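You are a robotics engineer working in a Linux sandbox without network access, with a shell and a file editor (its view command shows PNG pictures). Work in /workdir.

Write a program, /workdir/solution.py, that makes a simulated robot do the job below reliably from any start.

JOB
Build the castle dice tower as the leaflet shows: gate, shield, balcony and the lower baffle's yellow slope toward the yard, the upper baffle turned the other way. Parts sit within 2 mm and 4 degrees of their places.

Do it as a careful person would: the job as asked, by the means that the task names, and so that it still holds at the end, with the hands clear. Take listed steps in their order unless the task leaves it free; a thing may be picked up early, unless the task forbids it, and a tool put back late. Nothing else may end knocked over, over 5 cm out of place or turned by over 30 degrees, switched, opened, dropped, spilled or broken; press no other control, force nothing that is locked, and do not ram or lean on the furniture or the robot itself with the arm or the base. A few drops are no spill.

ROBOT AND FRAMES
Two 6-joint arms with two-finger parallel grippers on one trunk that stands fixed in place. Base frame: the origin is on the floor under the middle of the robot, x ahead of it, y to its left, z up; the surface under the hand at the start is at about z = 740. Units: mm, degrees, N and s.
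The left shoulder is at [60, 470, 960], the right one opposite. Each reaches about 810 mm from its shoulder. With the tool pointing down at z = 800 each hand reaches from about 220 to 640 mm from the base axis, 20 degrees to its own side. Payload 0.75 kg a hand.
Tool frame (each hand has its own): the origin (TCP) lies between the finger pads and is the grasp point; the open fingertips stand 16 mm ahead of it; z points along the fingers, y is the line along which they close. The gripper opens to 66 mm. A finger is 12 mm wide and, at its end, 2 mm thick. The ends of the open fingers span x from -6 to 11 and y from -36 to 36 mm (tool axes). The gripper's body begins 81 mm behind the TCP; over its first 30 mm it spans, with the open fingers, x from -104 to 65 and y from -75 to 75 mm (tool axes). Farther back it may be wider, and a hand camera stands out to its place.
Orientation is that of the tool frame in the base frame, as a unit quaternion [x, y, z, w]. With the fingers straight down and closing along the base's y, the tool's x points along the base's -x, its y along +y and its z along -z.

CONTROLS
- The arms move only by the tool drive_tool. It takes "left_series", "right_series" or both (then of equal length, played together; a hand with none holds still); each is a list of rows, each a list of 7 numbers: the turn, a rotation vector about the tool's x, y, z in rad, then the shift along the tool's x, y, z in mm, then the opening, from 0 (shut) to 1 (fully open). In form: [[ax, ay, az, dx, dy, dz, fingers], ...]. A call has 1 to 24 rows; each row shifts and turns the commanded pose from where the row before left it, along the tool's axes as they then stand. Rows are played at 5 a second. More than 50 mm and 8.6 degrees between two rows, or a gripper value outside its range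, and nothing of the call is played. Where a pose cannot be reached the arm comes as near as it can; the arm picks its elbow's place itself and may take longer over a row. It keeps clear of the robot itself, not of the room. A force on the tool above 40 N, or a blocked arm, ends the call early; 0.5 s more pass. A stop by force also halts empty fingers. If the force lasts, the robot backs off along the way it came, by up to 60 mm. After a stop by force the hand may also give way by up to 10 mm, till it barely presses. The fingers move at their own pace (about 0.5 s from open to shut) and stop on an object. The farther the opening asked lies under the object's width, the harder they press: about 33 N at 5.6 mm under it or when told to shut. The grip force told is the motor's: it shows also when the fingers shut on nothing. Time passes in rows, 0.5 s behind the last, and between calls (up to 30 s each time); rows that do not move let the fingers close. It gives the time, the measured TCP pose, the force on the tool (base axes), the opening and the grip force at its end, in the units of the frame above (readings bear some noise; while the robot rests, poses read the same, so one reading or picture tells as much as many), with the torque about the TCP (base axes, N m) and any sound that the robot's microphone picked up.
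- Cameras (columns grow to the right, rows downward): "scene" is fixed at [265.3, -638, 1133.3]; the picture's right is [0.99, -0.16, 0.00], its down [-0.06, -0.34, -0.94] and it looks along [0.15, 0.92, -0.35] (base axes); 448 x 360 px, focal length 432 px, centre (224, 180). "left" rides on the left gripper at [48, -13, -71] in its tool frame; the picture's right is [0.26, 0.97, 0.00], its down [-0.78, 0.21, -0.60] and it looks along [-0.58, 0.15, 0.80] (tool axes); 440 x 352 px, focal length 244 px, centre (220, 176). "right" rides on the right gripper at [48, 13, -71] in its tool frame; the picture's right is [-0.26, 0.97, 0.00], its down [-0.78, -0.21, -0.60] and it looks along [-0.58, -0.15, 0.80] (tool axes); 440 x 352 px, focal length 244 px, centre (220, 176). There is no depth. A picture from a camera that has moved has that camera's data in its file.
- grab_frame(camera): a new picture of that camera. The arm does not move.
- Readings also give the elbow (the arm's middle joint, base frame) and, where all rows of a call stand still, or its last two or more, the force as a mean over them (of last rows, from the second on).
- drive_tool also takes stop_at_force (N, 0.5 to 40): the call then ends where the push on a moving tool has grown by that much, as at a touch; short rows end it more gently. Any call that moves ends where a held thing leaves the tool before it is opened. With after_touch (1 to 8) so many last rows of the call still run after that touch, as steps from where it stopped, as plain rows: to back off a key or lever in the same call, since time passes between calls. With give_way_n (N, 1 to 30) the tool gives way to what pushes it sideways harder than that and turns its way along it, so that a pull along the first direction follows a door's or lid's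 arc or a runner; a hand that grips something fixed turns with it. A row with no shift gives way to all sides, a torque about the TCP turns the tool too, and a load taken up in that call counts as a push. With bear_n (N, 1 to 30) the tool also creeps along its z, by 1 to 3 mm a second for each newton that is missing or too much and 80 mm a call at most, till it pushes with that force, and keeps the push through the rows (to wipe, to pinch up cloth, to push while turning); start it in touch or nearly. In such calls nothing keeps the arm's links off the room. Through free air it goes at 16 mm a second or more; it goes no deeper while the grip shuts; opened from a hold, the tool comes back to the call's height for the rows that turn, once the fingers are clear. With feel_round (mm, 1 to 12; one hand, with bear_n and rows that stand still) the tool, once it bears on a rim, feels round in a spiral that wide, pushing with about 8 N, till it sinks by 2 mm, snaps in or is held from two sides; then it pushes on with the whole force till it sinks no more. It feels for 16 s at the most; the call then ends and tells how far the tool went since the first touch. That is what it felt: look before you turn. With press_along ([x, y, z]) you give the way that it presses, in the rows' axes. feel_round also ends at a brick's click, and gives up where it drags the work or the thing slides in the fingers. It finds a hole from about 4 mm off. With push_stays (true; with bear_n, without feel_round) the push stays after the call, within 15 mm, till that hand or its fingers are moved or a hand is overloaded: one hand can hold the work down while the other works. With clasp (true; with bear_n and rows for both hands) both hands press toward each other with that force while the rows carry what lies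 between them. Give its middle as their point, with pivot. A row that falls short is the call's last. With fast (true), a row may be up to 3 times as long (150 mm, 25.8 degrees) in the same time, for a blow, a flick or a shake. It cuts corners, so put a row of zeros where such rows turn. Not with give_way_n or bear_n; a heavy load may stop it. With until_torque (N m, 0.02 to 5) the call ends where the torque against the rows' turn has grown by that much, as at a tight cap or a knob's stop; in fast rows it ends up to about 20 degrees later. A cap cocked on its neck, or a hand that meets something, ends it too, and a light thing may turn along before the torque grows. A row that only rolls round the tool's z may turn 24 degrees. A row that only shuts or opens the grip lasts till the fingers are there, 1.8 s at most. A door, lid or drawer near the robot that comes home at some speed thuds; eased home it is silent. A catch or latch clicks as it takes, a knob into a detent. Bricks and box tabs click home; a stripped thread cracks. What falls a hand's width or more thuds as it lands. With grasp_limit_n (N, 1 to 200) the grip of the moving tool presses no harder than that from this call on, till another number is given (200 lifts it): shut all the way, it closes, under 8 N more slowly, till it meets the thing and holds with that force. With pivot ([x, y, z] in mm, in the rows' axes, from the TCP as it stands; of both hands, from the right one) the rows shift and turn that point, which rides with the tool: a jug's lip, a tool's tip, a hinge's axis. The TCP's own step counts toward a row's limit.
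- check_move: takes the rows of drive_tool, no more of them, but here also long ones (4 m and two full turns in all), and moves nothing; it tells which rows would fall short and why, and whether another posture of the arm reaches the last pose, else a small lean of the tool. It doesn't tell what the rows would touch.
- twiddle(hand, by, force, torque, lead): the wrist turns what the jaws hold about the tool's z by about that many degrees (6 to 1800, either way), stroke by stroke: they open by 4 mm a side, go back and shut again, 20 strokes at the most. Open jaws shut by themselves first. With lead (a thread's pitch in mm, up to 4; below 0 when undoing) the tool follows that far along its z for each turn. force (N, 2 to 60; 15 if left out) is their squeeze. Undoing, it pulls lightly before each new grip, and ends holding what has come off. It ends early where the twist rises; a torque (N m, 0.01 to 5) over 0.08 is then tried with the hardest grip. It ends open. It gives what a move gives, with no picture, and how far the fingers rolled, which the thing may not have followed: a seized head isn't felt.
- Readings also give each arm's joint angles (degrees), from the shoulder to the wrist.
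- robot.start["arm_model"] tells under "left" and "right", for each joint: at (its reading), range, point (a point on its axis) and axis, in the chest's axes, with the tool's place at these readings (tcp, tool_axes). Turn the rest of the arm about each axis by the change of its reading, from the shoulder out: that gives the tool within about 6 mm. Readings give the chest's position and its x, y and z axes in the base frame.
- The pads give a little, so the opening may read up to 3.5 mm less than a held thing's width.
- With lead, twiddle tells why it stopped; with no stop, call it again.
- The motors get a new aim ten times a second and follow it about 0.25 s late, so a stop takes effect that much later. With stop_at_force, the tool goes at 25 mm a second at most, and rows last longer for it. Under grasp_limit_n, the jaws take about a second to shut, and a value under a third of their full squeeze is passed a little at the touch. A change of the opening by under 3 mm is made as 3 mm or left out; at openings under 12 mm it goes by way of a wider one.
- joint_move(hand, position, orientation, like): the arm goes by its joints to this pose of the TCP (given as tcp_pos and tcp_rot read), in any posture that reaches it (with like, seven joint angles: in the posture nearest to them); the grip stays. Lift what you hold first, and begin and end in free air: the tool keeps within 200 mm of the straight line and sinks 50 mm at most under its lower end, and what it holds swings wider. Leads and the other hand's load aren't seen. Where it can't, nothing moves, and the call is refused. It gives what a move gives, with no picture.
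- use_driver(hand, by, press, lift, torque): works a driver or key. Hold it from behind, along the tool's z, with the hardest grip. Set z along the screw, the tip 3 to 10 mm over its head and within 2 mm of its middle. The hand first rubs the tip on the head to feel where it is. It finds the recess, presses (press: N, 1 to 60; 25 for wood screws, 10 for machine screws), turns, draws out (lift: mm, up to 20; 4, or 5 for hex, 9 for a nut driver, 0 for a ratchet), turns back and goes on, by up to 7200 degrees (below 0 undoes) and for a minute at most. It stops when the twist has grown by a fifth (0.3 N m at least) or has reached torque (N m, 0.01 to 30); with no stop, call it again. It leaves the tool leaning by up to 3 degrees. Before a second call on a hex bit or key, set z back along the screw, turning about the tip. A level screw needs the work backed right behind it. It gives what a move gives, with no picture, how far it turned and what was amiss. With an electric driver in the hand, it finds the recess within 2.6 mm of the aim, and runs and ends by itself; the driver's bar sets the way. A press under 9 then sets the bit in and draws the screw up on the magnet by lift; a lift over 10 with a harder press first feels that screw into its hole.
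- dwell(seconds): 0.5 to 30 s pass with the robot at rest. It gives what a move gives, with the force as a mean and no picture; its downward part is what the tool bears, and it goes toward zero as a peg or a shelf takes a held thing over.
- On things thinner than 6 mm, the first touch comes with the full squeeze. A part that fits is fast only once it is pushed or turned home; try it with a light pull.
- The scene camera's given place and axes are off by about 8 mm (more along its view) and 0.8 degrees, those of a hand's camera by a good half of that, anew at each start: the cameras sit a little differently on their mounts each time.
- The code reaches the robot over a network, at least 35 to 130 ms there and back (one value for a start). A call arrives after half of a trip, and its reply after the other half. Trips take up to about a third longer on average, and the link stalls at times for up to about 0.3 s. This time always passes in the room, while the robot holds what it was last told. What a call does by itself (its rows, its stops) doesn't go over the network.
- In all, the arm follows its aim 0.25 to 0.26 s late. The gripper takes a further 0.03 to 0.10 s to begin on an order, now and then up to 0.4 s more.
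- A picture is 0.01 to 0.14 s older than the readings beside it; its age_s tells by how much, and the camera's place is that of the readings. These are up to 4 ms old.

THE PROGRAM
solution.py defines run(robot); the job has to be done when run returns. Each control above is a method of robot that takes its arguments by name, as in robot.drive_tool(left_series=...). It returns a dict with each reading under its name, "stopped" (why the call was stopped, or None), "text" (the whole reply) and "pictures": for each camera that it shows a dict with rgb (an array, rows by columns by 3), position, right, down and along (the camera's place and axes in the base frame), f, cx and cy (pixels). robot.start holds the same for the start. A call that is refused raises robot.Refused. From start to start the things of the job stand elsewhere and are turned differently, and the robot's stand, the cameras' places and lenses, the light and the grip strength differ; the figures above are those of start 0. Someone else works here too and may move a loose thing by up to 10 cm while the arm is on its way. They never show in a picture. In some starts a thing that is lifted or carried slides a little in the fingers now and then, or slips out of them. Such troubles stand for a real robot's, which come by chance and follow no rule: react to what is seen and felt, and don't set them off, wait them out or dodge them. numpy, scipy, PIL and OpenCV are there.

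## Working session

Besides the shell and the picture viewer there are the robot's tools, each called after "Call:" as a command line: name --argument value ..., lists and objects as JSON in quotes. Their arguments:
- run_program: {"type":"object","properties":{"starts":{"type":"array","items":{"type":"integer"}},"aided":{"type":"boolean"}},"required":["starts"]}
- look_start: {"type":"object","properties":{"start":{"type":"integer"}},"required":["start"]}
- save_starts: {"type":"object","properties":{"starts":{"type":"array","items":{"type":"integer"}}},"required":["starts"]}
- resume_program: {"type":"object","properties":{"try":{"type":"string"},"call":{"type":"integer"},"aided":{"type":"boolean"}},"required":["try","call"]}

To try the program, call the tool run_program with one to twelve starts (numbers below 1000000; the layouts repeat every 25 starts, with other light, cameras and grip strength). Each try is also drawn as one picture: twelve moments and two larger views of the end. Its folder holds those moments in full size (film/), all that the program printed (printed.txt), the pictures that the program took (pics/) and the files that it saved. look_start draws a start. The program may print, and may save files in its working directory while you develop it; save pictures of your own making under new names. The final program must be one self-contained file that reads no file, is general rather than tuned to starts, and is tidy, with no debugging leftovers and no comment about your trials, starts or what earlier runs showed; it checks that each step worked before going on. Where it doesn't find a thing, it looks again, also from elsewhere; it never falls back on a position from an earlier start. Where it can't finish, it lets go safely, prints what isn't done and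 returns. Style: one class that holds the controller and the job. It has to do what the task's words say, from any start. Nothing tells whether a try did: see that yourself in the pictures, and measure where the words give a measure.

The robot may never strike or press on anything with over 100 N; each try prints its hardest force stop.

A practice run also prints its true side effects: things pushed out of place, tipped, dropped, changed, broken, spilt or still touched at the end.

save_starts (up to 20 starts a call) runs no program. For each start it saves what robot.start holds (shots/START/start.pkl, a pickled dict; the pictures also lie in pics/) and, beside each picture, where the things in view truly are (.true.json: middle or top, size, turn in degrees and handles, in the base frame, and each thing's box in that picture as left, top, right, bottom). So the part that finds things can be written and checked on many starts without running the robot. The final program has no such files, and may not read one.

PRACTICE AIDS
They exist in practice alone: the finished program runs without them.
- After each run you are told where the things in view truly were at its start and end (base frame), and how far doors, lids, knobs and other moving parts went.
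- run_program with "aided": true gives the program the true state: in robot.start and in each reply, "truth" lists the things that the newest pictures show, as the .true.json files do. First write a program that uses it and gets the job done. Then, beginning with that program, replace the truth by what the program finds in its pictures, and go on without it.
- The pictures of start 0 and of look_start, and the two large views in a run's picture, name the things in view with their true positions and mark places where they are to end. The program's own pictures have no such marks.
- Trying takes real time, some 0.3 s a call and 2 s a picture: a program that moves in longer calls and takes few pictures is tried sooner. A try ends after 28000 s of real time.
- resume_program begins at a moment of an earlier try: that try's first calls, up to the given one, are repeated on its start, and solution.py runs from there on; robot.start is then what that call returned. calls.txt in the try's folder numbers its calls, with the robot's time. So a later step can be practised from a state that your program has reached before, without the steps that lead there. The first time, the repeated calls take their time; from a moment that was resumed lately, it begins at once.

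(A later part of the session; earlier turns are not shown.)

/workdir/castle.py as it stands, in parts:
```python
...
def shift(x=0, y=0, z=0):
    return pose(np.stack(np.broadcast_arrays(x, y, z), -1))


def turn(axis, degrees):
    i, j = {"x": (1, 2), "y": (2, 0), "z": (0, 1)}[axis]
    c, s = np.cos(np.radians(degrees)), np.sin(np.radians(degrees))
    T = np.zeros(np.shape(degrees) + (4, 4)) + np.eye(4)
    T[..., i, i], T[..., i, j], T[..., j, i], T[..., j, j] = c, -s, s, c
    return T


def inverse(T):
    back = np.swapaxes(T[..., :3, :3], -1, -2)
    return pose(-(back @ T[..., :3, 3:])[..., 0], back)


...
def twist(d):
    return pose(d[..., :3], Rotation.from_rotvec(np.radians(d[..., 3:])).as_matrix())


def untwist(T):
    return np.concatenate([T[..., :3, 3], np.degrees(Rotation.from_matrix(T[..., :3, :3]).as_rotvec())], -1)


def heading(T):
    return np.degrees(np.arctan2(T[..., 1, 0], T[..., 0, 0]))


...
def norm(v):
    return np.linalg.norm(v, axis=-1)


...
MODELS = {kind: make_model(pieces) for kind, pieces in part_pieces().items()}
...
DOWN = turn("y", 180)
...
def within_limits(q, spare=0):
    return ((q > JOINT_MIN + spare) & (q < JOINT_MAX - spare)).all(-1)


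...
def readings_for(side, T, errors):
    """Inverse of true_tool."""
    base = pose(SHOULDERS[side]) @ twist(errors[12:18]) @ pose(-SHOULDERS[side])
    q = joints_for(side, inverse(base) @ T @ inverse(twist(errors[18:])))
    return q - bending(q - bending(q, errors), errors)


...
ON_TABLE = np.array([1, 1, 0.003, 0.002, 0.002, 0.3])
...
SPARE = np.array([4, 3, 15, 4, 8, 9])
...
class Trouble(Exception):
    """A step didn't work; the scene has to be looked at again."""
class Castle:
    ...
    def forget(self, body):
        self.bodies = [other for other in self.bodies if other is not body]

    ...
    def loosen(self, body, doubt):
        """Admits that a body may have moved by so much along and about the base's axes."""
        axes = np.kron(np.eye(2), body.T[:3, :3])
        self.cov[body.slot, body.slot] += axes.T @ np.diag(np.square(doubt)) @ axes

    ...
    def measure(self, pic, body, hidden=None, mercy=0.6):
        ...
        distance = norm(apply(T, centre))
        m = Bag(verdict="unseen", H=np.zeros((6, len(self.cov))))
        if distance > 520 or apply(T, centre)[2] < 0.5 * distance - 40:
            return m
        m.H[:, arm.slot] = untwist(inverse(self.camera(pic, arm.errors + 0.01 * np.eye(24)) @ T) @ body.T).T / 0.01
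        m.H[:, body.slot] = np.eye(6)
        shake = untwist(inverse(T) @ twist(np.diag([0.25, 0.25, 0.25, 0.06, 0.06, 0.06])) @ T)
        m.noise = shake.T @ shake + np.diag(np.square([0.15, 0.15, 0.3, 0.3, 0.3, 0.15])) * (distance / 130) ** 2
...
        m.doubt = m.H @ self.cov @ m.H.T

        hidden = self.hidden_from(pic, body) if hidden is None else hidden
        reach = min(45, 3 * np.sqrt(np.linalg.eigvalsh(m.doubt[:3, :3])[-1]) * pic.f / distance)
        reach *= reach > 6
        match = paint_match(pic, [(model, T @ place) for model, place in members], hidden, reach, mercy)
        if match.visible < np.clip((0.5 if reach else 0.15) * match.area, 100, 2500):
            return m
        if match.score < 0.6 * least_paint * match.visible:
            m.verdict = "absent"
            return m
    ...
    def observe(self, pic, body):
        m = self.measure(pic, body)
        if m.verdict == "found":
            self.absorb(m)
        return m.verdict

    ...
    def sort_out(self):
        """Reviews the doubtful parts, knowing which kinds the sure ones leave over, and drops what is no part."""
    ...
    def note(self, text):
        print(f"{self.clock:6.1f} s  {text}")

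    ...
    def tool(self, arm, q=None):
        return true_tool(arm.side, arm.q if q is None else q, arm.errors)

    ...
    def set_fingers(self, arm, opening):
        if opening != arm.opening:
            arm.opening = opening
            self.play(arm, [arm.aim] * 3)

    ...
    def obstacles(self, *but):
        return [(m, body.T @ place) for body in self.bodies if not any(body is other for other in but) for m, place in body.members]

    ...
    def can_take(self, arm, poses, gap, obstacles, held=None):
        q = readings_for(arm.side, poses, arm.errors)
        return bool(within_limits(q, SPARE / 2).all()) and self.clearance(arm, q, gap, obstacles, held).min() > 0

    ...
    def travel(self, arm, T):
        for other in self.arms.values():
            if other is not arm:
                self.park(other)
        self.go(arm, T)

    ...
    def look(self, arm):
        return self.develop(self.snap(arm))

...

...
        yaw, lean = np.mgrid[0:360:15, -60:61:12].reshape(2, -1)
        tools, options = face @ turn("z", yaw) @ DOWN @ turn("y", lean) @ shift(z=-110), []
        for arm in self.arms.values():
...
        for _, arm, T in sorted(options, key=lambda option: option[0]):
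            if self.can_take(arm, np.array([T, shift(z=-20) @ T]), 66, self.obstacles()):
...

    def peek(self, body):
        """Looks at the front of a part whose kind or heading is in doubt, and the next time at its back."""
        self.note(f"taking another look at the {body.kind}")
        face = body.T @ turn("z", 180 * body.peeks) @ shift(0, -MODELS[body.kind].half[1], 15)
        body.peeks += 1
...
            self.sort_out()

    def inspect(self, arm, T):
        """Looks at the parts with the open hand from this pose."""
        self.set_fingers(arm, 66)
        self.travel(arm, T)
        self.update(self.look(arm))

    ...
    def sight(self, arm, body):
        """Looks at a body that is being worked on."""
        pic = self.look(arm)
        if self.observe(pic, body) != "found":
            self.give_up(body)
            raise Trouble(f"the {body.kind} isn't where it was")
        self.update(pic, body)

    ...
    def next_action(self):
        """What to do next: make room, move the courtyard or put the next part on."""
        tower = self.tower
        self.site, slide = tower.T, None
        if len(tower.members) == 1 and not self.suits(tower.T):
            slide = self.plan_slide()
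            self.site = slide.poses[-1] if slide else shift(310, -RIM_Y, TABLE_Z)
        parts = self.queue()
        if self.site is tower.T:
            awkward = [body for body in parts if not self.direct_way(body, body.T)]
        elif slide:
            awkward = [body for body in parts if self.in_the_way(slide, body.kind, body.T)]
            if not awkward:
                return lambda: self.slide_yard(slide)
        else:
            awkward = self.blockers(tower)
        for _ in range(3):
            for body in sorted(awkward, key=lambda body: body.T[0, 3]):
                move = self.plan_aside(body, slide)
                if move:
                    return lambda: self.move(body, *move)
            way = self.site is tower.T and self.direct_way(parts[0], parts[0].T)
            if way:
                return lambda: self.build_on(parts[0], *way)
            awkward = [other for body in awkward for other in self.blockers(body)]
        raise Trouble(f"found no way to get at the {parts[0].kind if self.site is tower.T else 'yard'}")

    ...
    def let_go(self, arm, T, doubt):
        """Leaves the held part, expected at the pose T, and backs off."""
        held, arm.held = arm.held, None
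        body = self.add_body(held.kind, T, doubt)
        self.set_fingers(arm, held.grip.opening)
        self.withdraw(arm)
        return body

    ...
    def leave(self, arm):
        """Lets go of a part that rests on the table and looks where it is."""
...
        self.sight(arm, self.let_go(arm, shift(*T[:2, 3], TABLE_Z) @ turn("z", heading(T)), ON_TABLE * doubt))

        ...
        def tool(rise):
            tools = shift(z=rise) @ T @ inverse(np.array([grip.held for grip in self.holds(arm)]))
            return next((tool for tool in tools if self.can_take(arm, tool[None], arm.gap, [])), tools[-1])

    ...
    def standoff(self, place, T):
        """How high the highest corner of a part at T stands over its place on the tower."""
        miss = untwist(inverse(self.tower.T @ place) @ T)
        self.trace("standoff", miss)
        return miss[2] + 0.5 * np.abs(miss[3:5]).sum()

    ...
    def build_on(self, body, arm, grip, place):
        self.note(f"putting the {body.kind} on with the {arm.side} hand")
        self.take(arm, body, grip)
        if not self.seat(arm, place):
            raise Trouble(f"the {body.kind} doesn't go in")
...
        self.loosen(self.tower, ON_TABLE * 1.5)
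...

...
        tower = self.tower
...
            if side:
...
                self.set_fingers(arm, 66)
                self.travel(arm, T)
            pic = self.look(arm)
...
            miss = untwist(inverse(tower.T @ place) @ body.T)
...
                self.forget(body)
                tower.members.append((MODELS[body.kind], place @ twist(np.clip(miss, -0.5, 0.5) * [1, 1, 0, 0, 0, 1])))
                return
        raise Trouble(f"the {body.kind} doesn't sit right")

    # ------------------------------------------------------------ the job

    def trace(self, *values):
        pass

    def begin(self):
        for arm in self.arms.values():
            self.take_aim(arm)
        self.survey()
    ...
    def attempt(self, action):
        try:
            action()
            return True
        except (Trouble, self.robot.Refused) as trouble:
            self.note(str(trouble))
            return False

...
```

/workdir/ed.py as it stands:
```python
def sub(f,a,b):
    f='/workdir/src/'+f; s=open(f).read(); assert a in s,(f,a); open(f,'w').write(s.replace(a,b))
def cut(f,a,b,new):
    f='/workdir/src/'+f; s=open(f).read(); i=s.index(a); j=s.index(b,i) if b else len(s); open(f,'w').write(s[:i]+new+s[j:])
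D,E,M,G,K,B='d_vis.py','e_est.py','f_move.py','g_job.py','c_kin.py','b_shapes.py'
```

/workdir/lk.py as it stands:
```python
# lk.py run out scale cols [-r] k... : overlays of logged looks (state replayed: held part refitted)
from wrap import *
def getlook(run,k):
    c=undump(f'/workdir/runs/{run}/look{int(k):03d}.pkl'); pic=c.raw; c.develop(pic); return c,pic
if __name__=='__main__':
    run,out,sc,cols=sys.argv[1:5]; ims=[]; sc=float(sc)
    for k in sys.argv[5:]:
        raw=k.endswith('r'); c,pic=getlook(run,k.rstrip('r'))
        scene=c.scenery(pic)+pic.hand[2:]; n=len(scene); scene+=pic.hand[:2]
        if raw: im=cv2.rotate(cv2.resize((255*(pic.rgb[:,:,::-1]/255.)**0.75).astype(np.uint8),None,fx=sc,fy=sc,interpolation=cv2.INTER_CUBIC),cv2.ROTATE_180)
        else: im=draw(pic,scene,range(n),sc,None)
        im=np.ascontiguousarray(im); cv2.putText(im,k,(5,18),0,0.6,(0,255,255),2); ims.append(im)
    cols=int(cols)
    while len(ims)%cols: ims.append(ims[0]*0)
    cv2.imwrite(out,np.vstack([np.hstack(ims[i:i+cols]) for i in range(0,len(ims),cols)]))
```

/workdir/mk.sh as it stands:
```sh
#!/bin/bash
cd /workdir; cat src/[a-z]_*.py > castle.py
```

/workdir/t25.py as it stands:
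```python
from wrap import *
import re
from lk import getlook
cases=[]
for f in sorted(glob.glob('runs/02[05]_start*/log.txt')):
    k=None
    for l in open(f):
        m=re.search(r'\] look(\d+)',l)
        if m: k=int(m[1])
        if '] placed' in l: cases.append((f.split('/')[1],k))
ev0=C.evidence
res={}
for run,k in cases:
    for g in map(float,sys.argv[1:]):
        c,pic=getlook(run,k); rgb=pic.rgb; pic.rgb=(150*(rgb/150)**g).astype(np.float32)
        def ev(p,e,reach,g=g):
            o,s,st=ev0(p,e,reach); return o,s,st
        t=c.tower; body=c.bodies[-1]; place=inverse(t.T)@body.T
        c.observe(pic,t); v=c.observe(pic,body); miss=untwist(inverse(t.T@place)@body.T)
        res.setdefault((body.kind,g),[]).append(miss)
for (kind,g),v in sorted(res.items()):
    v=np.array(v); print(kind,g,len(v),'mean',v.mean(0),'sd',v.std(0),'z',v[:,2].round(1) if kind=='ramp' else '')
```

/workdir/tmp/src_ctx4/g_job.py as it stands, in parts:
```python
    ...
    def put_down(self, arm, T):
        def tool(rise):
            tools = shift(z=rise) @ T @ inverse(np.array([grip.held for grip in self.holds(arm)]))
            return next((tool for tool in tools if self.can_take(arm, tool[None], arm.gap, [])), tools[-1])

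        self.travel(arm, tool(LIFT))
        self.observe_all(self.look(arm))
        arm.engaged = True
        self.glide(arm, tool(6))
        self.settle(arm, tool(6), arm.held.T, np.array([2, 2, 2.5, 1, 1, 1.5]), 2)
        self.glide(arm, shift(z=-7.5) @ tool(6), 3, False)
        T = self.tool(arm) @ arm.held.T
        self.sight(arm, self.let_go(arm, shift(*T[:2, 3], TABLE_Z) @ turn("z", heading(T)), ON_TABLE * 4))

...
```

```bash
cd /workdir && for d in runs/025_start*; do echo $d; awk '/sliding/{f=1;n=0} f&&/yard (found|absent)/{n++; if(n==3||n==4) print} /moving|putting/{f=0}' $d/log.txt | cut -c1-110; done; python - <<'E'
from ed import *
cut(M,'    def peek(','    def inspect','''    def vantage(self, face, slant):
        """Arm and tool pose to look at a frame from its -y side, as slanting as reach allows up to this sine."""
        yaw, lean = np.mgrid[0:360:15, -60:61:12].reshape(2, -1)
        tools, options = face @ turn("z", yaw) @ DOWN @ turn("y", lean) @ shift(z=-110), []
        for arm in self.arms.values():
            eye, q = (inverse(face) @ tools @ arm.mount)[:, :3, 3], readings_for(arm.side, tools, arm.errors)
            costs = np.maximum(eye[:, 1] / norm(eye), -slant) + np.abs(lean) / 600 + np.abs(q[:, 3]) / 400 + 0.1 * arm.parked
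            options += [(costs[k], arm, tools[k]) for k in np.flatnonzero(within_limits(q, SPARE))]
        for _, arm, T in sorted(options, key=lambda option: option[0]):
            if self.can_take(arm, np.array([T, shift(z=-20) @ T]), 66, self.obstacles()):
                return arm, T
        raise Trouble("no place to look from")

    def peek(self, body):
        """Looks at the front of a part whose kind or heading is in doubt, and the next time at its back."""
        self.note(f"taking another look at the {body.kind}")
        face = body.T @ turn("z", 180 * body.peeks) @ shift(0, -MODELS[body.kind].half[1], 15)
        body.peeks += 1
        if not self.attempt(lambda: self.inspect(*self.vantage(face, 0.55))):
            self.sort_out()

''')
cut(G,'        tower = self.tower\n        body = self.let_go','    # ------------------------------------------------------------ the job','''        body = self.let_go(arm, self.tower.T @ place, [1.5, 1.5, 2, 2.5, 2.5, 2])
        self.loosen(self.tower, ON_TABLE * 1.5)
        self.check_seat(arm, body, place)

    def check_seat(self, arm, body, place):
        """Counts a part in with the tower once it is seen in its place: from above, or else from the sides."""
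        tower = self.tower
        for side in (None, 90, -90):
            if side:
                arm, T = self.vantage(tower.T @ place @ turn("z", side) @ shift(z=10), 0.75)
                self.set_fingers(arm, 66)
                self.travel(arm, T)
            pic = self.look(arm)
            verdicts = {self.observe(pic, tower), self.observe(pic, body)}
            miss = untwist(inverse(tower.T @ place) @ body.T)
            self.trace("placed", *verdicts, miss)
            if verdicts == {"found"} and norm(miss[:2]) < 2.5 and self.standoff(place, body.T) < 3.5:
                self.forget(body)
                tower.members.append((MODELS[body.kind], place @ twist(np.clip(miss, -0.5, 0.5) * [1, 1, 0, 0, 0, 1])))
                return
        raise Trouble(f"the {body.kind} doesn't sit right")

''')
sub(E,'''        m.doubt = m.H @ self.cov @ m.H.T

        hidden''','''        if body.kind == "ramp":  # being pale, it looks a little too big and so too near
            eye = np.r_[inverse(T)[:3, 3] - centre, 0, 0, 0]
            m.noise += np.outer(eye, eye) * 0.02 ** 2
        m.doubt = m.H @ self.cov @ m.H.T

        hidden''')
sub(G,'''turn("z", heading(T)), ON_TABLE * 4))''','''turn("z", heading(T)), ON_TABLE * doubt))''')
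sub(G,'''        T = self.tool(arm) @ arm.held.T
        self.sight(arm, self.let_go(''','''        T, doubt = self.tool(arm) @ arm.held.T, [8, 8, 4, 4, 4, 20] if arm.held.kind == "yard" else 4
        self.sight(arm, self.let_go(''')
E
./mk.sh; python t25.py 1 | grep ramp
```

```text
runs/025_start1
  [110 194s]      yard found 0.32 0.83 2734 [ -1.14 -10.12   4.34   0.09   0.47   0.71]
runs/025_start10
  [74 141s]      yard found 0.59 0.91 2041 [0.48 4.37 0.04 0.11 0.03 0.33]
runs/025_start11
  [63 124s]      yard absent 0.17 0.59 2001 [ 3.46 10.92 -5.52  0.31 -0.43 -2.7 ]
runs/025_start7
  [69 131s]      yard found 0.5 0.95 3638 [ 0.76  1.06 -0.17  0.41 -0.38  0.61]
runs/025_start8
  [87 161s]      yard found 0.53 0.95 2404 [  0.25 -12.08   0.55   0.36   0.04   0.87]
runs/025_start9
  [58 110s]      yard found 0.33 0.88 2640 [-3.08 -9.19 -3.36  0.89 -0.56  0.64]
ramp 1.0 16 mean [0.03 0.02 1.13 0.74 0.55 0.1 ] sd [0.27 0.77 0.6  1.76 0.79 0.31] z [ 1.3  0.3  0.4  1.8 -0.2  0.1  1.3  1.2  1.6  1.6  1.5  1.4  1.7  1.5  1.3  1.4]
```

```bash
cd /workdir && ls && cat cfg.json && cat solution.py && wc -l src/*.py castle.py && cat mk.sh wrap.py drive.py
```

```text
__pycache__
ba.py
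ba2.py
ba3.py
castle.py
cfg.json
coll.py
crop.py
desc.py
dev.py
drive.py
drive_job.py
ed.py
fing.py
h.py
lk.py
mk.sh
pics
plan.py
rep.py
runs
shapes.py
sheet.py
shots
show.py
sm.sh
solution.py
src
start0
survey_solution.py
t1.py
t10.py
t11.py
t12.py
t13.py
t14.py
t15.py
t16.py
t17.py
t18.py
t19.py
t2.py
t20.py
t21.py
t22.py
t23.py
t24.py
t25.py
t3.py
t4.py
t5.py
t6.py
t7.py
t8.py
t9.py
tmp
tries.py
vis.py
wrap.py
{"actions":50,"troubles":6,"resume":"","repeat":0}
import sys; sys.path.insert(0,'/workdir')
from wrap import run
    68 src/a_head.py
   160 src/b_shapes.py
   134 src/c_kin.py
   268 src/d_vis.py
   299 src/e_est.py
   292 src/f_move.py
   518 src/g_job.py
  1739 castle.py
  3478 total
#!/bin/bash
cd /workdir; cat src/[a-z]_*.py > castle.py
# development wrapper: logs, checkpoints, resume
import os,sys,pickle,time,json,traceback,copyreg,io
os.environ['OMP_NUM_THREADS']=os.environ['OPENBLAS_NUM_THREADS']='1'
from h import *
ALL={**MODELS,**{('f',k):v for k,v in FINGERS.items()}}
class P(pickle.Pickler):
    def persistent_id(s,o):
        for k,v in ALL.items():
            if o is v: return k
        if isinstance(o,(Rob,io.IOBase)): return 'x'
class U(pickle.Unpickler):
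    def persistent_load(s,k): return ALL.get(k)
def thin(pic):
    d={k:v for k,v in vars(pic).items() if k not in('rgb','tint','odds')}; return Bag(**d)
def fatten(pic):
    vars(pic).update(vars(make_picture(pic.shot,pic.arm.table))); return pic
def dump(c,f):
    pics=c.pictures; ap={s:getattr(a,'picture',None) for s,a in c.arms.items()}
    c.pictures=[thin(p) for p in pics]
    for s,a in c.arms.items(): a.picture=thin(ap[s]) if ap[s] else None
    with open(f,'wb') as o: P(o).dump(vars(c))
    c.pictures=pics
    for s,a in c.arms.items(): a.picture=ap[s]
def undump(f,cls=None):
    c=object.__new__(cls or Castle); vars(c).update(U(open(f,'rb')).load())
    for p in c.pictures+[a.picture for a in c.arms.values() if a.picture]: fatten(p)
    return c
class Rob:
    def __init__(s,r,n=0): s.r=r; s.n=n; s.start=r.start; s.Refused=r.Refused; s.truth=None; s.last=r.start
    def __getattr__(s,k):
        f=getattr(s.r,k)
        def g(**a):
            s.n+=1; o=f(**a)
            if k=='grab_frame': s.truth=o.get('truth')
            else: s.last=o
            return o
        return g
def F(v): return ' '.join(str(np.round(x,2)) if not isinstance(x,str) else x for x in v)
class Dev(Castle):
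    def trace(s,*v): print(f'  [{s.robot.n} {s.clock:.0f}s]',F(v),file=s.log,flush=True)
    def note(s,t): print(f'[{s.robot.n} {s.clock:.0f}s {time.time()-s.t0:.0f}r]',t,file=s.log,flush=True)
    def look(s,arm):
        pic=s.snap(arm); s.k+=1
        # state before the picture is used, for replay
        keep=s.pictures; s.pictures=[]; maps=s.backdrop,s.room,s.headroom; s.backdrop=s.room=s.headroom=None
        s.raw=pic; s.truth=s.robot.truth; dump(s,f'look{s.k:03d}.pkl'); s.pictures=keep; s.backdrop,s.room,s.headroom=maps; s.raw=None
        before=arm.held.T if arm.held else None
        s.develop(pic); s.trace(f'look{s.k}',*(['held',arm.held.quality,untwist(arm.held.T@inverse(before))] if arm.held else []))
        return pic
    def observe(s,pic,body):
        m=s.measure(pic,body)
        if m.verdict=='found': s.absorb(m)
        if s.k and (getattr(s,'focus',None)==body.slot or m.verdict=='absent' or m.verdict=='found' and (getattr(s,'focus',None) is None or np.abs(m.offset[:3]).max()>3)):
            s.trace('    ',body.kind,m.verdict,*([m.fit.quality,m.match.score/max(1,m.match.visible),int(m.fit.length),m.offset] if getattr(m,'fit',None) else []))
        return m.verdict
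    def sight(s,arm,body):
        s.focus=body.slot
        try: return super().sight(arm,body)
        finally: s.focus=None
    def settle(s,arm,T,point,slack,tries,free=True):
        n=s.robot.n; e0=untwist(inverse(T@point)@s.tool(arm)@point); r=super().settle(arm,T,point,slack,tries,free)
        s.trace('  settle',s.robot.n-n,e0,'>',untwist(inverse(T@point)@s.tool(arm)@point),r); return r
    def seat(s,arm,place):
        for i in range(s.repeat):
            super().seat(arm,place); s.withdraw(arm)
        return super().seat(arm,place)
    def advance(s):
        dump(s,f'ck{s.robot.n:04d}.pkl'); super().advance()
def run(robot):
    cfg=json.load(open('/workdir/cfg.json')); rob=Rob(robot); t0=time.time()
    if robot.start['clock']>0.5:
        c=undump(cfg['resume'],Dev); rob.n=int(cfg['resume'][-8:-4]); c.robot=rob; c.read(robot.start); c.resumed=True
    else: c=Dev(rob); c.k=0; c.resumed=False; c.room=None
    c.log=open('log.txt','w'); c.t0=t0; c.repeat=cfg.get('repeat',0)
    try: exec(open('/workdir/drive.py').read(),{**globals(),'c':c,'cfg':cfg})
    except Exception: traceback.print_exc(file=c.log); print(traceback.format_exc()[-300:])
    dump(c,f'ck{rob.n:04d}.pkl'); c.note('end'); print('calls',rob.n,'real %.0f'%(time.time()-t0),'members',[len(b.members) for b in c.bodies if b.kind=='yard'])
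if not c.resumed: c.begin()
c.note('found '+' '.join(f"{b.kind}({b.T[0,3]:.0f},{b.T[1,3]:.0f},{heading(b.T):.0f};{b.lead:.0f})" for b in c.bodies))
tr=0
for i in range(cfg['actions']):
    if c.done(): break
    try: c.advance()
    except Trouble as t:
        c.note('TROUBLE '+str(t)); tr+=1
        if tr>=cfg.get('troubles',3): break
```

```bash
cd /workdir && cat src/a_head.py src/b_shapes.py src/c_kin.py
```

```text
"""Builds the castle dice tower with two arms and their hand cameras.

Parts are found by matching their shapes to the pictures. One Kalman filter holds the parts'
poses and the errors of both arms, so every look also calibrates the arm that took it.
Units are mm and degrees; a pose is a 4 x 4 matrix; a twist is a shift and a rotation vector.
"""
import heapq
import itertools
from types import SimpleNamespace as Bag

import cv2
import numpy as np
from scipy.ndimage import distance_transform_edt, map_coordinates
from scipy.optimize import minimize
from scipy.spatial import ConvexHull
from scipy.spatial.transform import Rotation


# ---------------------------------------------------------------- poses

def pose(position=(0, 0, 0), rotation=np.eye(3)):
    position, rotation = np.asarray(position, float), np.asarray(rotation)
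    T = np.zeros(np.broadcast_shapes(position.shape[:-1], rotation.shape[:-2]) + (4, 4))
    T[..., :3, :3], T[..., :3, 3], T[..., 3, 3] = rotation, position, 1
    return T


def shift(x=0, y=0, z=0):
    return pose(np.stack(np.broadcast_arrays(x, y, z), -1))


def turn(axis, degrees):
    i, j = {"x": (1, 2), "y": (2, 0), "z": (0, 1)}[axis]
    c, s = np.cos(np.radians(degrees)), np.sin(np.radians(degrees))
    T = np.zeros(np.shape(degrees) + (4, 4)) + np.eye(4)
    T[..., i, i], T[..., i, j], T[..., j, i], T[..., j, j] = c, -s, s, c
    return T


def inverse(T):
    back = np.swapaxes(T[..., :3, :3], -1, -2)
    return pose(-(back @ T[..., :3, 3:])[..., 0], back)


def apply(T, points):
    return np.asarray(points) @ np.swapaxes(T[..., :3, :3], -1, -2) + (T[..., None, :3, 3] if T.ndim > 2 else T[:3, 3])


def twist(d):
    return pose(d[..., :3], Rotation.from_rotvec(np.radians(d[..., 3:])).as_matrix())


def untwist(T):
    return np.concatenate([T[..., :3, 3], np.degrees(Rotation.from_matrix(T[..., :3, :3]).as_rotvec())], -1)


def heading(T):
    return np.degrees(np.arctan2(T[..., 1, 0], T[..., 0, 0]))


def wrap(degrees):
    return (degrees + 180) % 360 - 180


def norm(v):
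    return np.linalg.norm(v, axis=-1)


# ---------------------------------------------------------------- shapes of the parts (front = -y)

GREEN, STONE, WOOD, YELLOW, BEIGE, RED, BLUE, FINGER = range(8)
DIM = dict(a=27, b=33, wall=5.3, ledge=2.3, lip=5, ch=1.6, hg=40, hs=28, hb=16.2, skirt=2, rebz=5.5, arch=16.35, archz=17,
           sl_z0=21.6, sl_y1=2.7, sl_z1=7, sl_t=2, bal_x=14.2, bal_y=42, bal_z0=5.4, bal_z1=15.7, bal_t=2.35,
           sh_x=7.1, sh_z1=24.1, sh_zm=12.7, sh_z0=4.1, ra=21.6, rb=27.55, rh=30.7, r0=4.4, rflat=6.2,
           cz=15.5, cin=1.9, cw=5.3, cwz=29, cmz=34, cy=-8.1, rim_y=32.2, cm=4.1, cms=14.02, cmy0=-55.9, gy=-3.9,
           bz0=5.1, bz1=15, bmz=21, bmt=5, bmw=4.5, bmx=24.5, bmy=16, blk=16.2, blkz=21.9, pegr=3.55, pegz=29.9, pegc=0.8, bin=7.15,
           tr=7.95, tz=20.9, trr=10, tcz=35.7, ttz=41.3, ttr=1.5)


def block(x0, x1, y0, y1, z0, z1, paint=STONE):
    return np.array(list(itertools.product((x0, x1), (y0, y1), (z0, z1))), float), paint


def ring(a, b, profile, paint=STONE, sides=range(4)):
    """Mitred walls round the half sizes a x b; the profile lists (inset, height)."""
    corners = [(-1, -1), (1, -1), (1, 1), (-1, 1), (-1, -1)]
    return [(np.array([(sx * (a - o), sy * (b - o), z) for sx, sy in corners[k:k + 2] for o, z in profile], float), paint)
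            for k in sides]


def wall(a, b, thickness, z0, z1, paint=STONE, sides=range(4)):
    return ring(a, b, [(0, z0), (thickness, z0), (thickness, z1), (0, z1)], paint, sides)


def prism(axis, start, end, outline, paint):
    return np.array([np.insert(p, axis, s) for p in np.array(outline, float) for s in (start, end)]), paint


def lathe(x, y, profile, paint=STONE, facets=20):
    angles = np.arange(facets) * 2 * np.pi / facets
    return np.array([(x + r * np.cos(a), y + r * np.sin(a), z) for r, z in profile for a in angles]), paint


def part_pieces(dim=DIM):
    """Each kind of part as a list of convex pieces (corner points, paint)."""
    p = Bag(**dim)

    def lip(z, paint=STONE):
        top = z + p.lip
        return ring(p.a, p.b, [(p.wall, z), (p.ledge, z), (p.ledge, top - p.ch), (p.ledge + p.ch, top), (p.wall, top)], paint)

    def storey(height, paint=STONE, sides=range(4)):
        return (wall(p.a, p.b, p.skirt, 0, p.rebz, paint, sides) + wall(p.a, p.b, p.wall, p.rebz, height, paint, sides)
                + lip(height, paint))

    gate = storey(p.hg, sides=(1, 2, 3))
    for s in (-1, 1):
        gate += [block(s * p.arch, s * p.a, -p.b, p.wall - p.b, p.rebz, p.hg), block(s * p.arch, s * p.a, -p.b, p.skirt - p.b, 0, p.rebz)]
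    arch = [(p.arch * np.cos(a), p.archz + p.arch * np.sin(a)) for a in np.linspace(0, np.pi, 7)]
    gate += [prism(1, -p.b, p.wall - p.b, [u, v, (u[0], p.hg), (v[0], p.hg)], STONE) for u, v in zip(arch, arch[1:])]

    slope = [(y, z - d) for y, z in ((p.wall - p.b, p.sl_z0), (p.sl_y1, p.sl_z1)) for d in (0, p.sl_t)]
    baffle = storey(p.hb, WOOD) + [prism(0, p.wall - p.a, p.a - p.wall, slope, YELLOW)]

    arms = [(-p.sh_x, p.sh_z1), (p.sh_x, p.sh_z1), (p.sh_x, p.sh_zm), (0, p.sh_z0), (-p.sh_x, p.sh_zm)]
    shield = storey(p.hs) + [prism(1, -p.b - 0.5, -p.b, arms, RED)]

    balcony = storey(p.hs) + [block(-p.bal_x, p.bal_x, -p.bal_y, -p.b, p.bal_z0, p.bal_z0 + 2, BLUE),
                              block(-p.bal_x, p.bal_x, -p.bal_y, p.bal_t - p.bal_y, p.bal_z0 + 2, p.bal_z1, BLUE)]
    balcony += [block(s * p.bal_x, s * (p.bal_x - p.bal_t), p.bal_t - p.bal_y, -p.b, p.bal_z0 + 2, p.bal_z1, BLUE) for s in (-1, 1)]

    ramp = [prism(0, -p.ra, p.ra, [(-p.rb, 0), (p.rb, 0), (p.rb, p.rh), (p.rb - p.rflat, p.rh), (-p.rb, p.r0)], BEIGE)]

    x, y = 48 - p.cin, p.cin - 76
    yard = [block(-48, 48, -76, 76, 0, p.cz), block(-x, x, y, y + p.cw, p.cz, p.cwz)]
    yard += [block(k * p.cms - p.cm, k * p.cms + p.cm, y, y + p.cw, p.cwz, p.cmz) for k in range(-3, 4)]
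    for s in (-1, 1):
        yard.append(block(s * x, s * (x - p.cw), y + p.cw, p.cy, p.cz, p.cwz))
        yard += [block(s * x, s * (x - p.cw), m - p.cm, m + p.cm, p.cwz, p.cmz) for m in p.cmy0 + p.cms * np.arange(4)]
    yard.append(block(p.cw - x, x - p.cw, y + p.cw, p.gy, p.cz, p.cz + 0.2, GREEN))
    yard += [(points + [0, p.rim_y, 0], paint) for points, paint in lip(p.cz)]

    crown = wall(p.a, p.b, p.skirt, 0, p.bz0) + wall(29, 35, p.bin, p.bz0, p.bz1)
    for s, along_x, along_y in ((-1, (-1, -1 / 3, 1 / 3, 1), (-1, 0, 1)), (1, (-1, -1 / 3, 1 / 3), (-1, 0))):
        crown += [block(k * p.bmx - p.bmw, k * p.bmx + p.bmw, s * 35, s * (35 - p.bmt), p.bz1, p.bmz) for k in along_x]
        crown += [block(s * 29, s * (29 - p.bmt), k * p.bmy - p.bmw, k * p.bmy + p.bmw, p.bz1, p.bmz) for k in along_y]
    crown += [block(29 - p.blk, 29, 35 - p.blk, 35, p.bz1, p.blkz),
              lathe(29 - p.blk / 2, 35 - p.blk / 2, [(p.pegr, p.blkz), (p.pegr, p.pegz - p.pegc), (p.pegr - p.pegc, p.pegz)])]

    turret = [lathe(0, 0, [(p.tr, 0), (p.tr, p.tz)]), lathe(0, 0, [(p.trr, p.tz), (p.ttr, p.tcz)], RED),
              lathe(0, 0, [(p.ttr, p.tcz), (0.3, p.ttz)], YELLOW, 6)]
    return dict(yard=yard, ramp=ramp, gate=gate, baffle=baffle, shield=shield, balcony=balcony, crown=crown, turret=turret)


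def finger_pieces(side):
    blade = [(x, y, 16) for x in (-1.9, 8.1) for y in (0.1, 1.4)] + [(x, y, -40) for x in (-20.6, 19.6) for y in (4.9, 24.4)]
    knuckle = [(x, y, z) for y in (4.5, 28)
               for x, z in ((19.6, -40), (27, -48), (29, -55), (27, -61), (21, -66), (21, -81), (-22, -81), (-25, -55), (-20.6, -40))]
    return [(np.array(points) * [1, side, 1], FINGER) for points in (blade, knuckle)]


def make_model(pieces, spacing=1.5):
    """Face planes for ray casting, and points along every edge that can show."""
    m = Bag(points=[points for points, _ in pieces], paint=np.array([paint for _, paint in pieces]))
    planes, rows, first = [], [], 0
    for points in m.points:
        hull = ConvexHull(points)
        normals = hull.equations[:, :3]
        planes.append(hull.equations[np.unique(hull.equations.round(4) + 0.0, axis=0, return_index=True)[1]])
        for f, k in np.ndindex(hull.neighbors.shape):
            g = hull.neighbors[f, k]
            if g > f and normals[f] @ normals[g] < 0.9999:
                i, j = np.delete(hull.simplices[f], k)
                n, edge = max(1, round(norm(points[i] - points[j]) / spacing)), len(rows)
                rows += [(edge, first + i, first + j, (s + 0.5) / n, *normals[f], *normals[g]) for s in range(n)]
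        first += len(points)
    most = max(map(len, planes))
    m.planes = np.array([np.vstack([q] + [q[:1]] * (most - len(q))) for q in planes])
    m.corners = np.vstack(m.points)
    m.centre, m.half = (m.corners.max(0) + m.corners.min(0)) / 2, np.ptp(m.corners, axis=0) / 2

    rows = np.array(rows)
    (edge, i, j), share, n1, n2 = rows[:, :3].astype(int).T, rows[:, 3:4], rows[:, 4:7], rows[:, 7:]
    along = m.corners[j] - m.corners[i]
    p, along = m.corners[i] + share * along, along / norm(along)[:, None]
    around = []
    for a in np.arange(12) * np.pi / 6 + 0.13:
        probe = p + 0.05 * (np.cos(a) * n1 + np.sin(a) * np.cross(along, n1))
        within = (np.einsum("pkj,nj->npk", m.planes[:, :, :3], probe) + m.planes[:, :, 3] < 0).all(2)
        around.append(np.where(within, m.paint, -1).max(1))
    around = np.array(around).T
    filled, smooth = (around >= 0).sum(1), (n1 * n2).sum(1) > 0.93
    two_paints = np.where(around >= 0, around, 99).min(1) != around.max(1)
    k = np.flatnonzero((filled < 12) & ((filled != 6) | two_paints | smooth))
    k = k[np.sort(np.unique(np.round(p[k] / 0.05).astype(int), axis=0, return_index=True)[1])]
    m.p, m.along, m.edge, m.n1, m.n2, m.smooth = p[k], along[k], edge[k], n1[k], n2[k], smooth[k]
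    m.i, m.j, m.share = i[k], j[k], share[k]
    return m


def distance_to(model, points):
    """Distance from points (in the model's frame) to the model; 0 inside it."""
    if not hasattr(model, "distances"):
        model.low = model.corners.min(0) - 15.5
        cells = np.stack(np.meshgrid(*map(np.arange, model.low, model.corners.max(0) + 16), indexing="ij"), -1)
        empty = np.ones(cells.shape[:3], bool)
        for corners, planes in zip(model.points, model.planes):
            box = tuple(map(slice, (corners.min(0) - model.low).astype(int), (corners.max(0) - model.low + 2).astype(int)))
            empty[box] &= (cells[box] @ planes[:, :3].T + planes[:, 3] > 0.01).any(-1)
        model.distances = np.maximum(distance_transform_edt(empty) - 0.5, 0)
    cell = points - model.low
    nearest = np.clip(np.rint(cell), 0, np.subtract(model.distances.shape, 1)).astype(int)
    return model.distances[tuple(np.moveaxis(nearest, -1, 0))] + 0.7 * np.maximum(norm(cell - nearest) - 0.9, 0)


def skin(model, spacing=16):
    """Points all over a model's hull."""
    corners = model.corners[ConvexHull(model.corners).vertices]
    points = np.vstack([corners, model.p, model.centre + model.half * np.mgrid[-1:1:5j, -1:1:7j, -1:-1:1j].reshape(3, -1).T])
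    points = points[np.argsort(-norm((points - model.centre) / model.half), kind="stable")]
    return points[np.unique(np.floor((points - model.centre) / spacing), axis=0, return_index=True)[1]]


MODELS = {kind: make_model(pieces) for kind, pieces in part_pieces().items()}
SKINS = {kind: skin(model) for kind, model in MODELS.items()}
FINGERS = {side: make_model(finger_pieces(side)) for side in (1, -1)}


# ---------------------------------------------------------------- arm geometry

TABLE_Z = 740
STAND_EDGE = (186, 835)  # x and z of the front edge of the slab that carries the arms
UPPER_ARM, FOREARM, HAND, CRANK = 305.9, 300.0, 199.7, 11.31
SHOULDERS = {"left": np.array([60, 470, 960.0]), "right": np.array([60, -470, 960.0])}
JOINT_MIN = np.array([-120, -103, 18, -110, 8, -174])
JOINT_MAX = np.array([120, 70, 175, 110, 125, 174])
DOWN = turn("y", 180)


def links(side, q):
    """Poses of elbow, wrist and tool for the joint angles q."""
    q = np.moveaxis(np.asarray(q, float), -1, 0)
    elbow = pose(SHOULDERS[side]) @ turn("z", q[0]) @ turn("y", q[1] + CRANK) @ shift(z=UPPER_ARM)
    wrist = elbow @ turn("y", q[2] - CRANK) @ shift(z=FOREARM)
    return elbow, wrist, wrist @ turn("z", q[3]) @ turn("y", q[4]) @ turn("z", q[5]) @ shift(z=HAND)


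def joints_for(side, T):
    """Joint angles for the tool pose T, elbow up; NaN where it is out of reach."""
    x, y, z = np.moveaxis(T[..., :3, 3] - HAND * T[..., :3, 2] - SHOULDERS[side], -1, 0)
    r = np.hypot(x, y)
    d = np.hypot(r, z)
    d = np.where(d < UPPER_ARM + FOREARM, d, np.nan)
    upper = np.arctan2(r, z) - np.arccos(np.clip((UPPER_ARM ** 2 + d * d - FOREARM ** 2) / (2 * UPPER_ARM * d), -1, 1))
    fore = np.degrees(np.arctan2(r - UPPER_ARM * np.sin(upper), z - UPPER_ARM * np.cos(upper)))
    swing, lift = np.degrees(np.arctan2(y, x)), np.degrees(upper) - CRANK
    M = turn("y", -fore) @ turn("z", -swing) @ T
    wrist = np.arctan2(M[..., 1, 2], M[..., 0, 2]), np.arccos(np.clip(M[..., 2, 2], -1, 1)), np.arctan2(M[..., 2, 1], -M[..., 2, 0])
    return np.stack([swing, lift, fore - lift, *np.degrees(wrist)], -1)


def within_limits(q, spare=0):
    return ((q > JOINT_MIN + spare) & (q < JOINT_MAX - spare)).all(-1)


def bending(q, errors):
    """How far the joints truly are from their readings: fixed offsets and sag under the arm's weight."""
    upper, fore = np.sin(np.radians(q[..., 1] + CRANK)), np.sin(np.radians(q[..., 1] + q[..., 2]))
    hand = np.sin(np.radians(q[..., 1] + q[..., 2] + q[..., 4]))
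    load = np.stack([0 * hand, upper + 0.7 * fore + 0.2 * hand - 1, fore + 0.3 * hand - 1, 0 * hand, hand, 0 * hand], -1)
    return errors[..., :6] + errors[..., 6:12] * load


def true_tool(side, q, errors):
    """Tool pose at the readings q, given the arm's errors: offsets, sag, place of shoulder and of fingers."""
    base = pose(SHOULDERS[side]) @ twist(errors[..., 12:18]) @ pose(-SHOULDERS[side])
    return base @ links(side, q + bending(q, errors))[2] @ twist(errors[..., 18:])


def readings_for(side, T, errors):
    """Inverse of true_tool."""
    base = pose(SHOULDERS[side]) @ twist(errors[12:18]) @ pose(-SHOULDERS[side])
    q = joints_for(side, inverse(base) @ T @ inverse(twist(errors[18:])))
    return q - bending(q - bending(q, errors), errors)


def hand_points(gap):
    """Balls (tool frame; x, y, z, radius) that cover the fingers, the camera and the gripper's body."""
    balls = [(54, y, -80, 24) for y in (-13, 13)] + [(0, 0, z, 58) for z in (-140, -170, -200)]
    balls += [(x, y, -81, 9) for x in np.linspace(-104, 65, 10) for y in np.linspace(-75, 75, 9)]
    balls += [(x, y, -115, 9) for x in np.linspace(-104, 65, 5) for y in np.linspace(-75, 75, 5)]
    for z in (16, 12, 8, 4, 0, -5, -10, -16, -24, -34, -46, -62):
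        s = (16 - max(z, -46)) / 56
        balls += [(x, side * (gap / 2 + y), z, 2.5 + 3 * s) for side in (1, -1)
                  for x in np.linspace(-2.5 - 18.7 * s, 8.5 + 11.5 * s, 3) for y in (4.8 * s, 2 + 23 * s)]
    return np.array(balls)


def make_grips(rows):
    """Ways to hold a part, each from the fingertips' middle in the part's frame and the tool's heading and lean.

    A grip with skew or roll comes at the part askew; the closing fingers then turn the part into line.
    """
    x, y, z, yaw, lean, skew, roll, width, opening, cost = np.array(rows, float).T
    leaning = DOWN @ turn("y", lean)
    held = inverse(shift(x, y, z) @ turn("z", yaw) @ leaning @ shift(-3, 0, -16))
    approach = shift(x, y, z) @ turn("z", yaw + skew) @ leaning @ turn("x", roll) @ shift(-3, 0, -16)
    cost += np.abs(lean) / 10 + np.abs(skew) / 5 + np.abs(roll) / 4 + 3 * (roll != 0)
    return [Bag(held=h, approach=a, width=w, opening=o, cost=c) for h, a, w, o, c in zip(held, approach, width, opening, cost)]


# Grips across a part: place along it, height of the fingertips and width.
ACROSS = dict(gate=(0, 22, 54), baffle=(0, 5, 54), shield=(0, 12, 54), balcony=(0, 12, 54), crown=(0, 9, 58),
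              ramp=(15, 9, 43), turret=(0, 9, 20))
# Height of the fingertips when they pinch a wall.
PINCH = dict(yard=20, gate=34, baffle=8, shield=19, balcony=19, crown=9)


def fitting_grips(kind):
    """Upright or nearly upright grips across a part, as used to put it on the tower."""
    y, z, width = ACROSS[kind]
    yaws = range(0, 360, 30) if kind == "turret" else (90, 270)
    return make_grips([(0, y, z + abs(lean) / 10, yaw, lean, 0, 0, width, min(66, width + 20), 0)
                       for lean in (0, 12, -12) for yaw in yaws])


def moving_grips(kind):
    """All grips for moving a part about the table: across it or on a wall, upright or leaning for reach."""
    def both_ways(*values):
        return sorted({0, *values, *np.negative(values)})

    thickness = 7 if kind == "crown" else 5
    a, b = 22 + thickness / 2, 28 + thickness / 2
    walls = [(-43.7, -31, 90), (43.7, -31, 90), (0, -71.7, 0)] if kind == "yard" else [(a, 0, 90), (-a, 0, 90), (0, b, 0), (0, -b, 0)]
    rows = []
    for lean, flip in itertools.product(both_ways(15, 25, 33, 40, 45, 49), (0, 180)):
        lowest = 4 + 6 * abs(np.sin(np.radians(lean)))
        if kind in PINCH:
            z = max(PINCH[kind], lowest + 16 * (kind == "yard"))
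            for x, y, yaw in walls:
                rows += [(x + along * (not yaw), y + along * bool(yaw), z, yaw + flip, lean, skew, 0, thickness, 24, 2 + abs(along) / 30)
                         for along in both_ways(7, 14) for skew in both_ways(12, 22, 30)]
                rows += [(x, y, max(z, 13), yaw + flip, lean, 0, roll, thickness, 24, 2)
                         for roll in both_ways(20, 28, 36, 42) if roll and kind != "yard"]
        if kind == "turret":
            z = 17 - 8 * np.cos(np.radians(2 * lean))
            rows += [(0, 0, z, yaw + flip, lean, 0, 0, 20, 40, 0) for yaw in range(0, 180, 15)]
        elif kind == "ramp":
            rows += [(0, y, max(9, lowest + 0.55 * abs(roll)), 90 + flip, lean, skew, roll, 43, 66, abs(y - 15) / 30)
                     for y in (8, 15, 21) for skew in both_ways(12, 22, 30) for roll in both_ways(12, 20)]
        elif kind != "yard":
            _, z, width = ACROSS[kind]
            rows += [(0, y, max(z, lowest), 90 + flip, lean, skew, 0, width, 66, abs(y) / 30)
                     for y in both_ways(10, 18) for skew in both_ways(66 - width)]
    return make_grips(rows)


STOCK = dict(yard=1, ramp=1, gate=1, baffle=2, shield=1, balcony=1, crown=1, turret=1)
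FITTING_GRIPS = {kind: fitting_grips(kind) for kind in ACROSS}
MOVING_GRIPS = {kind: moving_grips(kind) for kind in STOCK}
```

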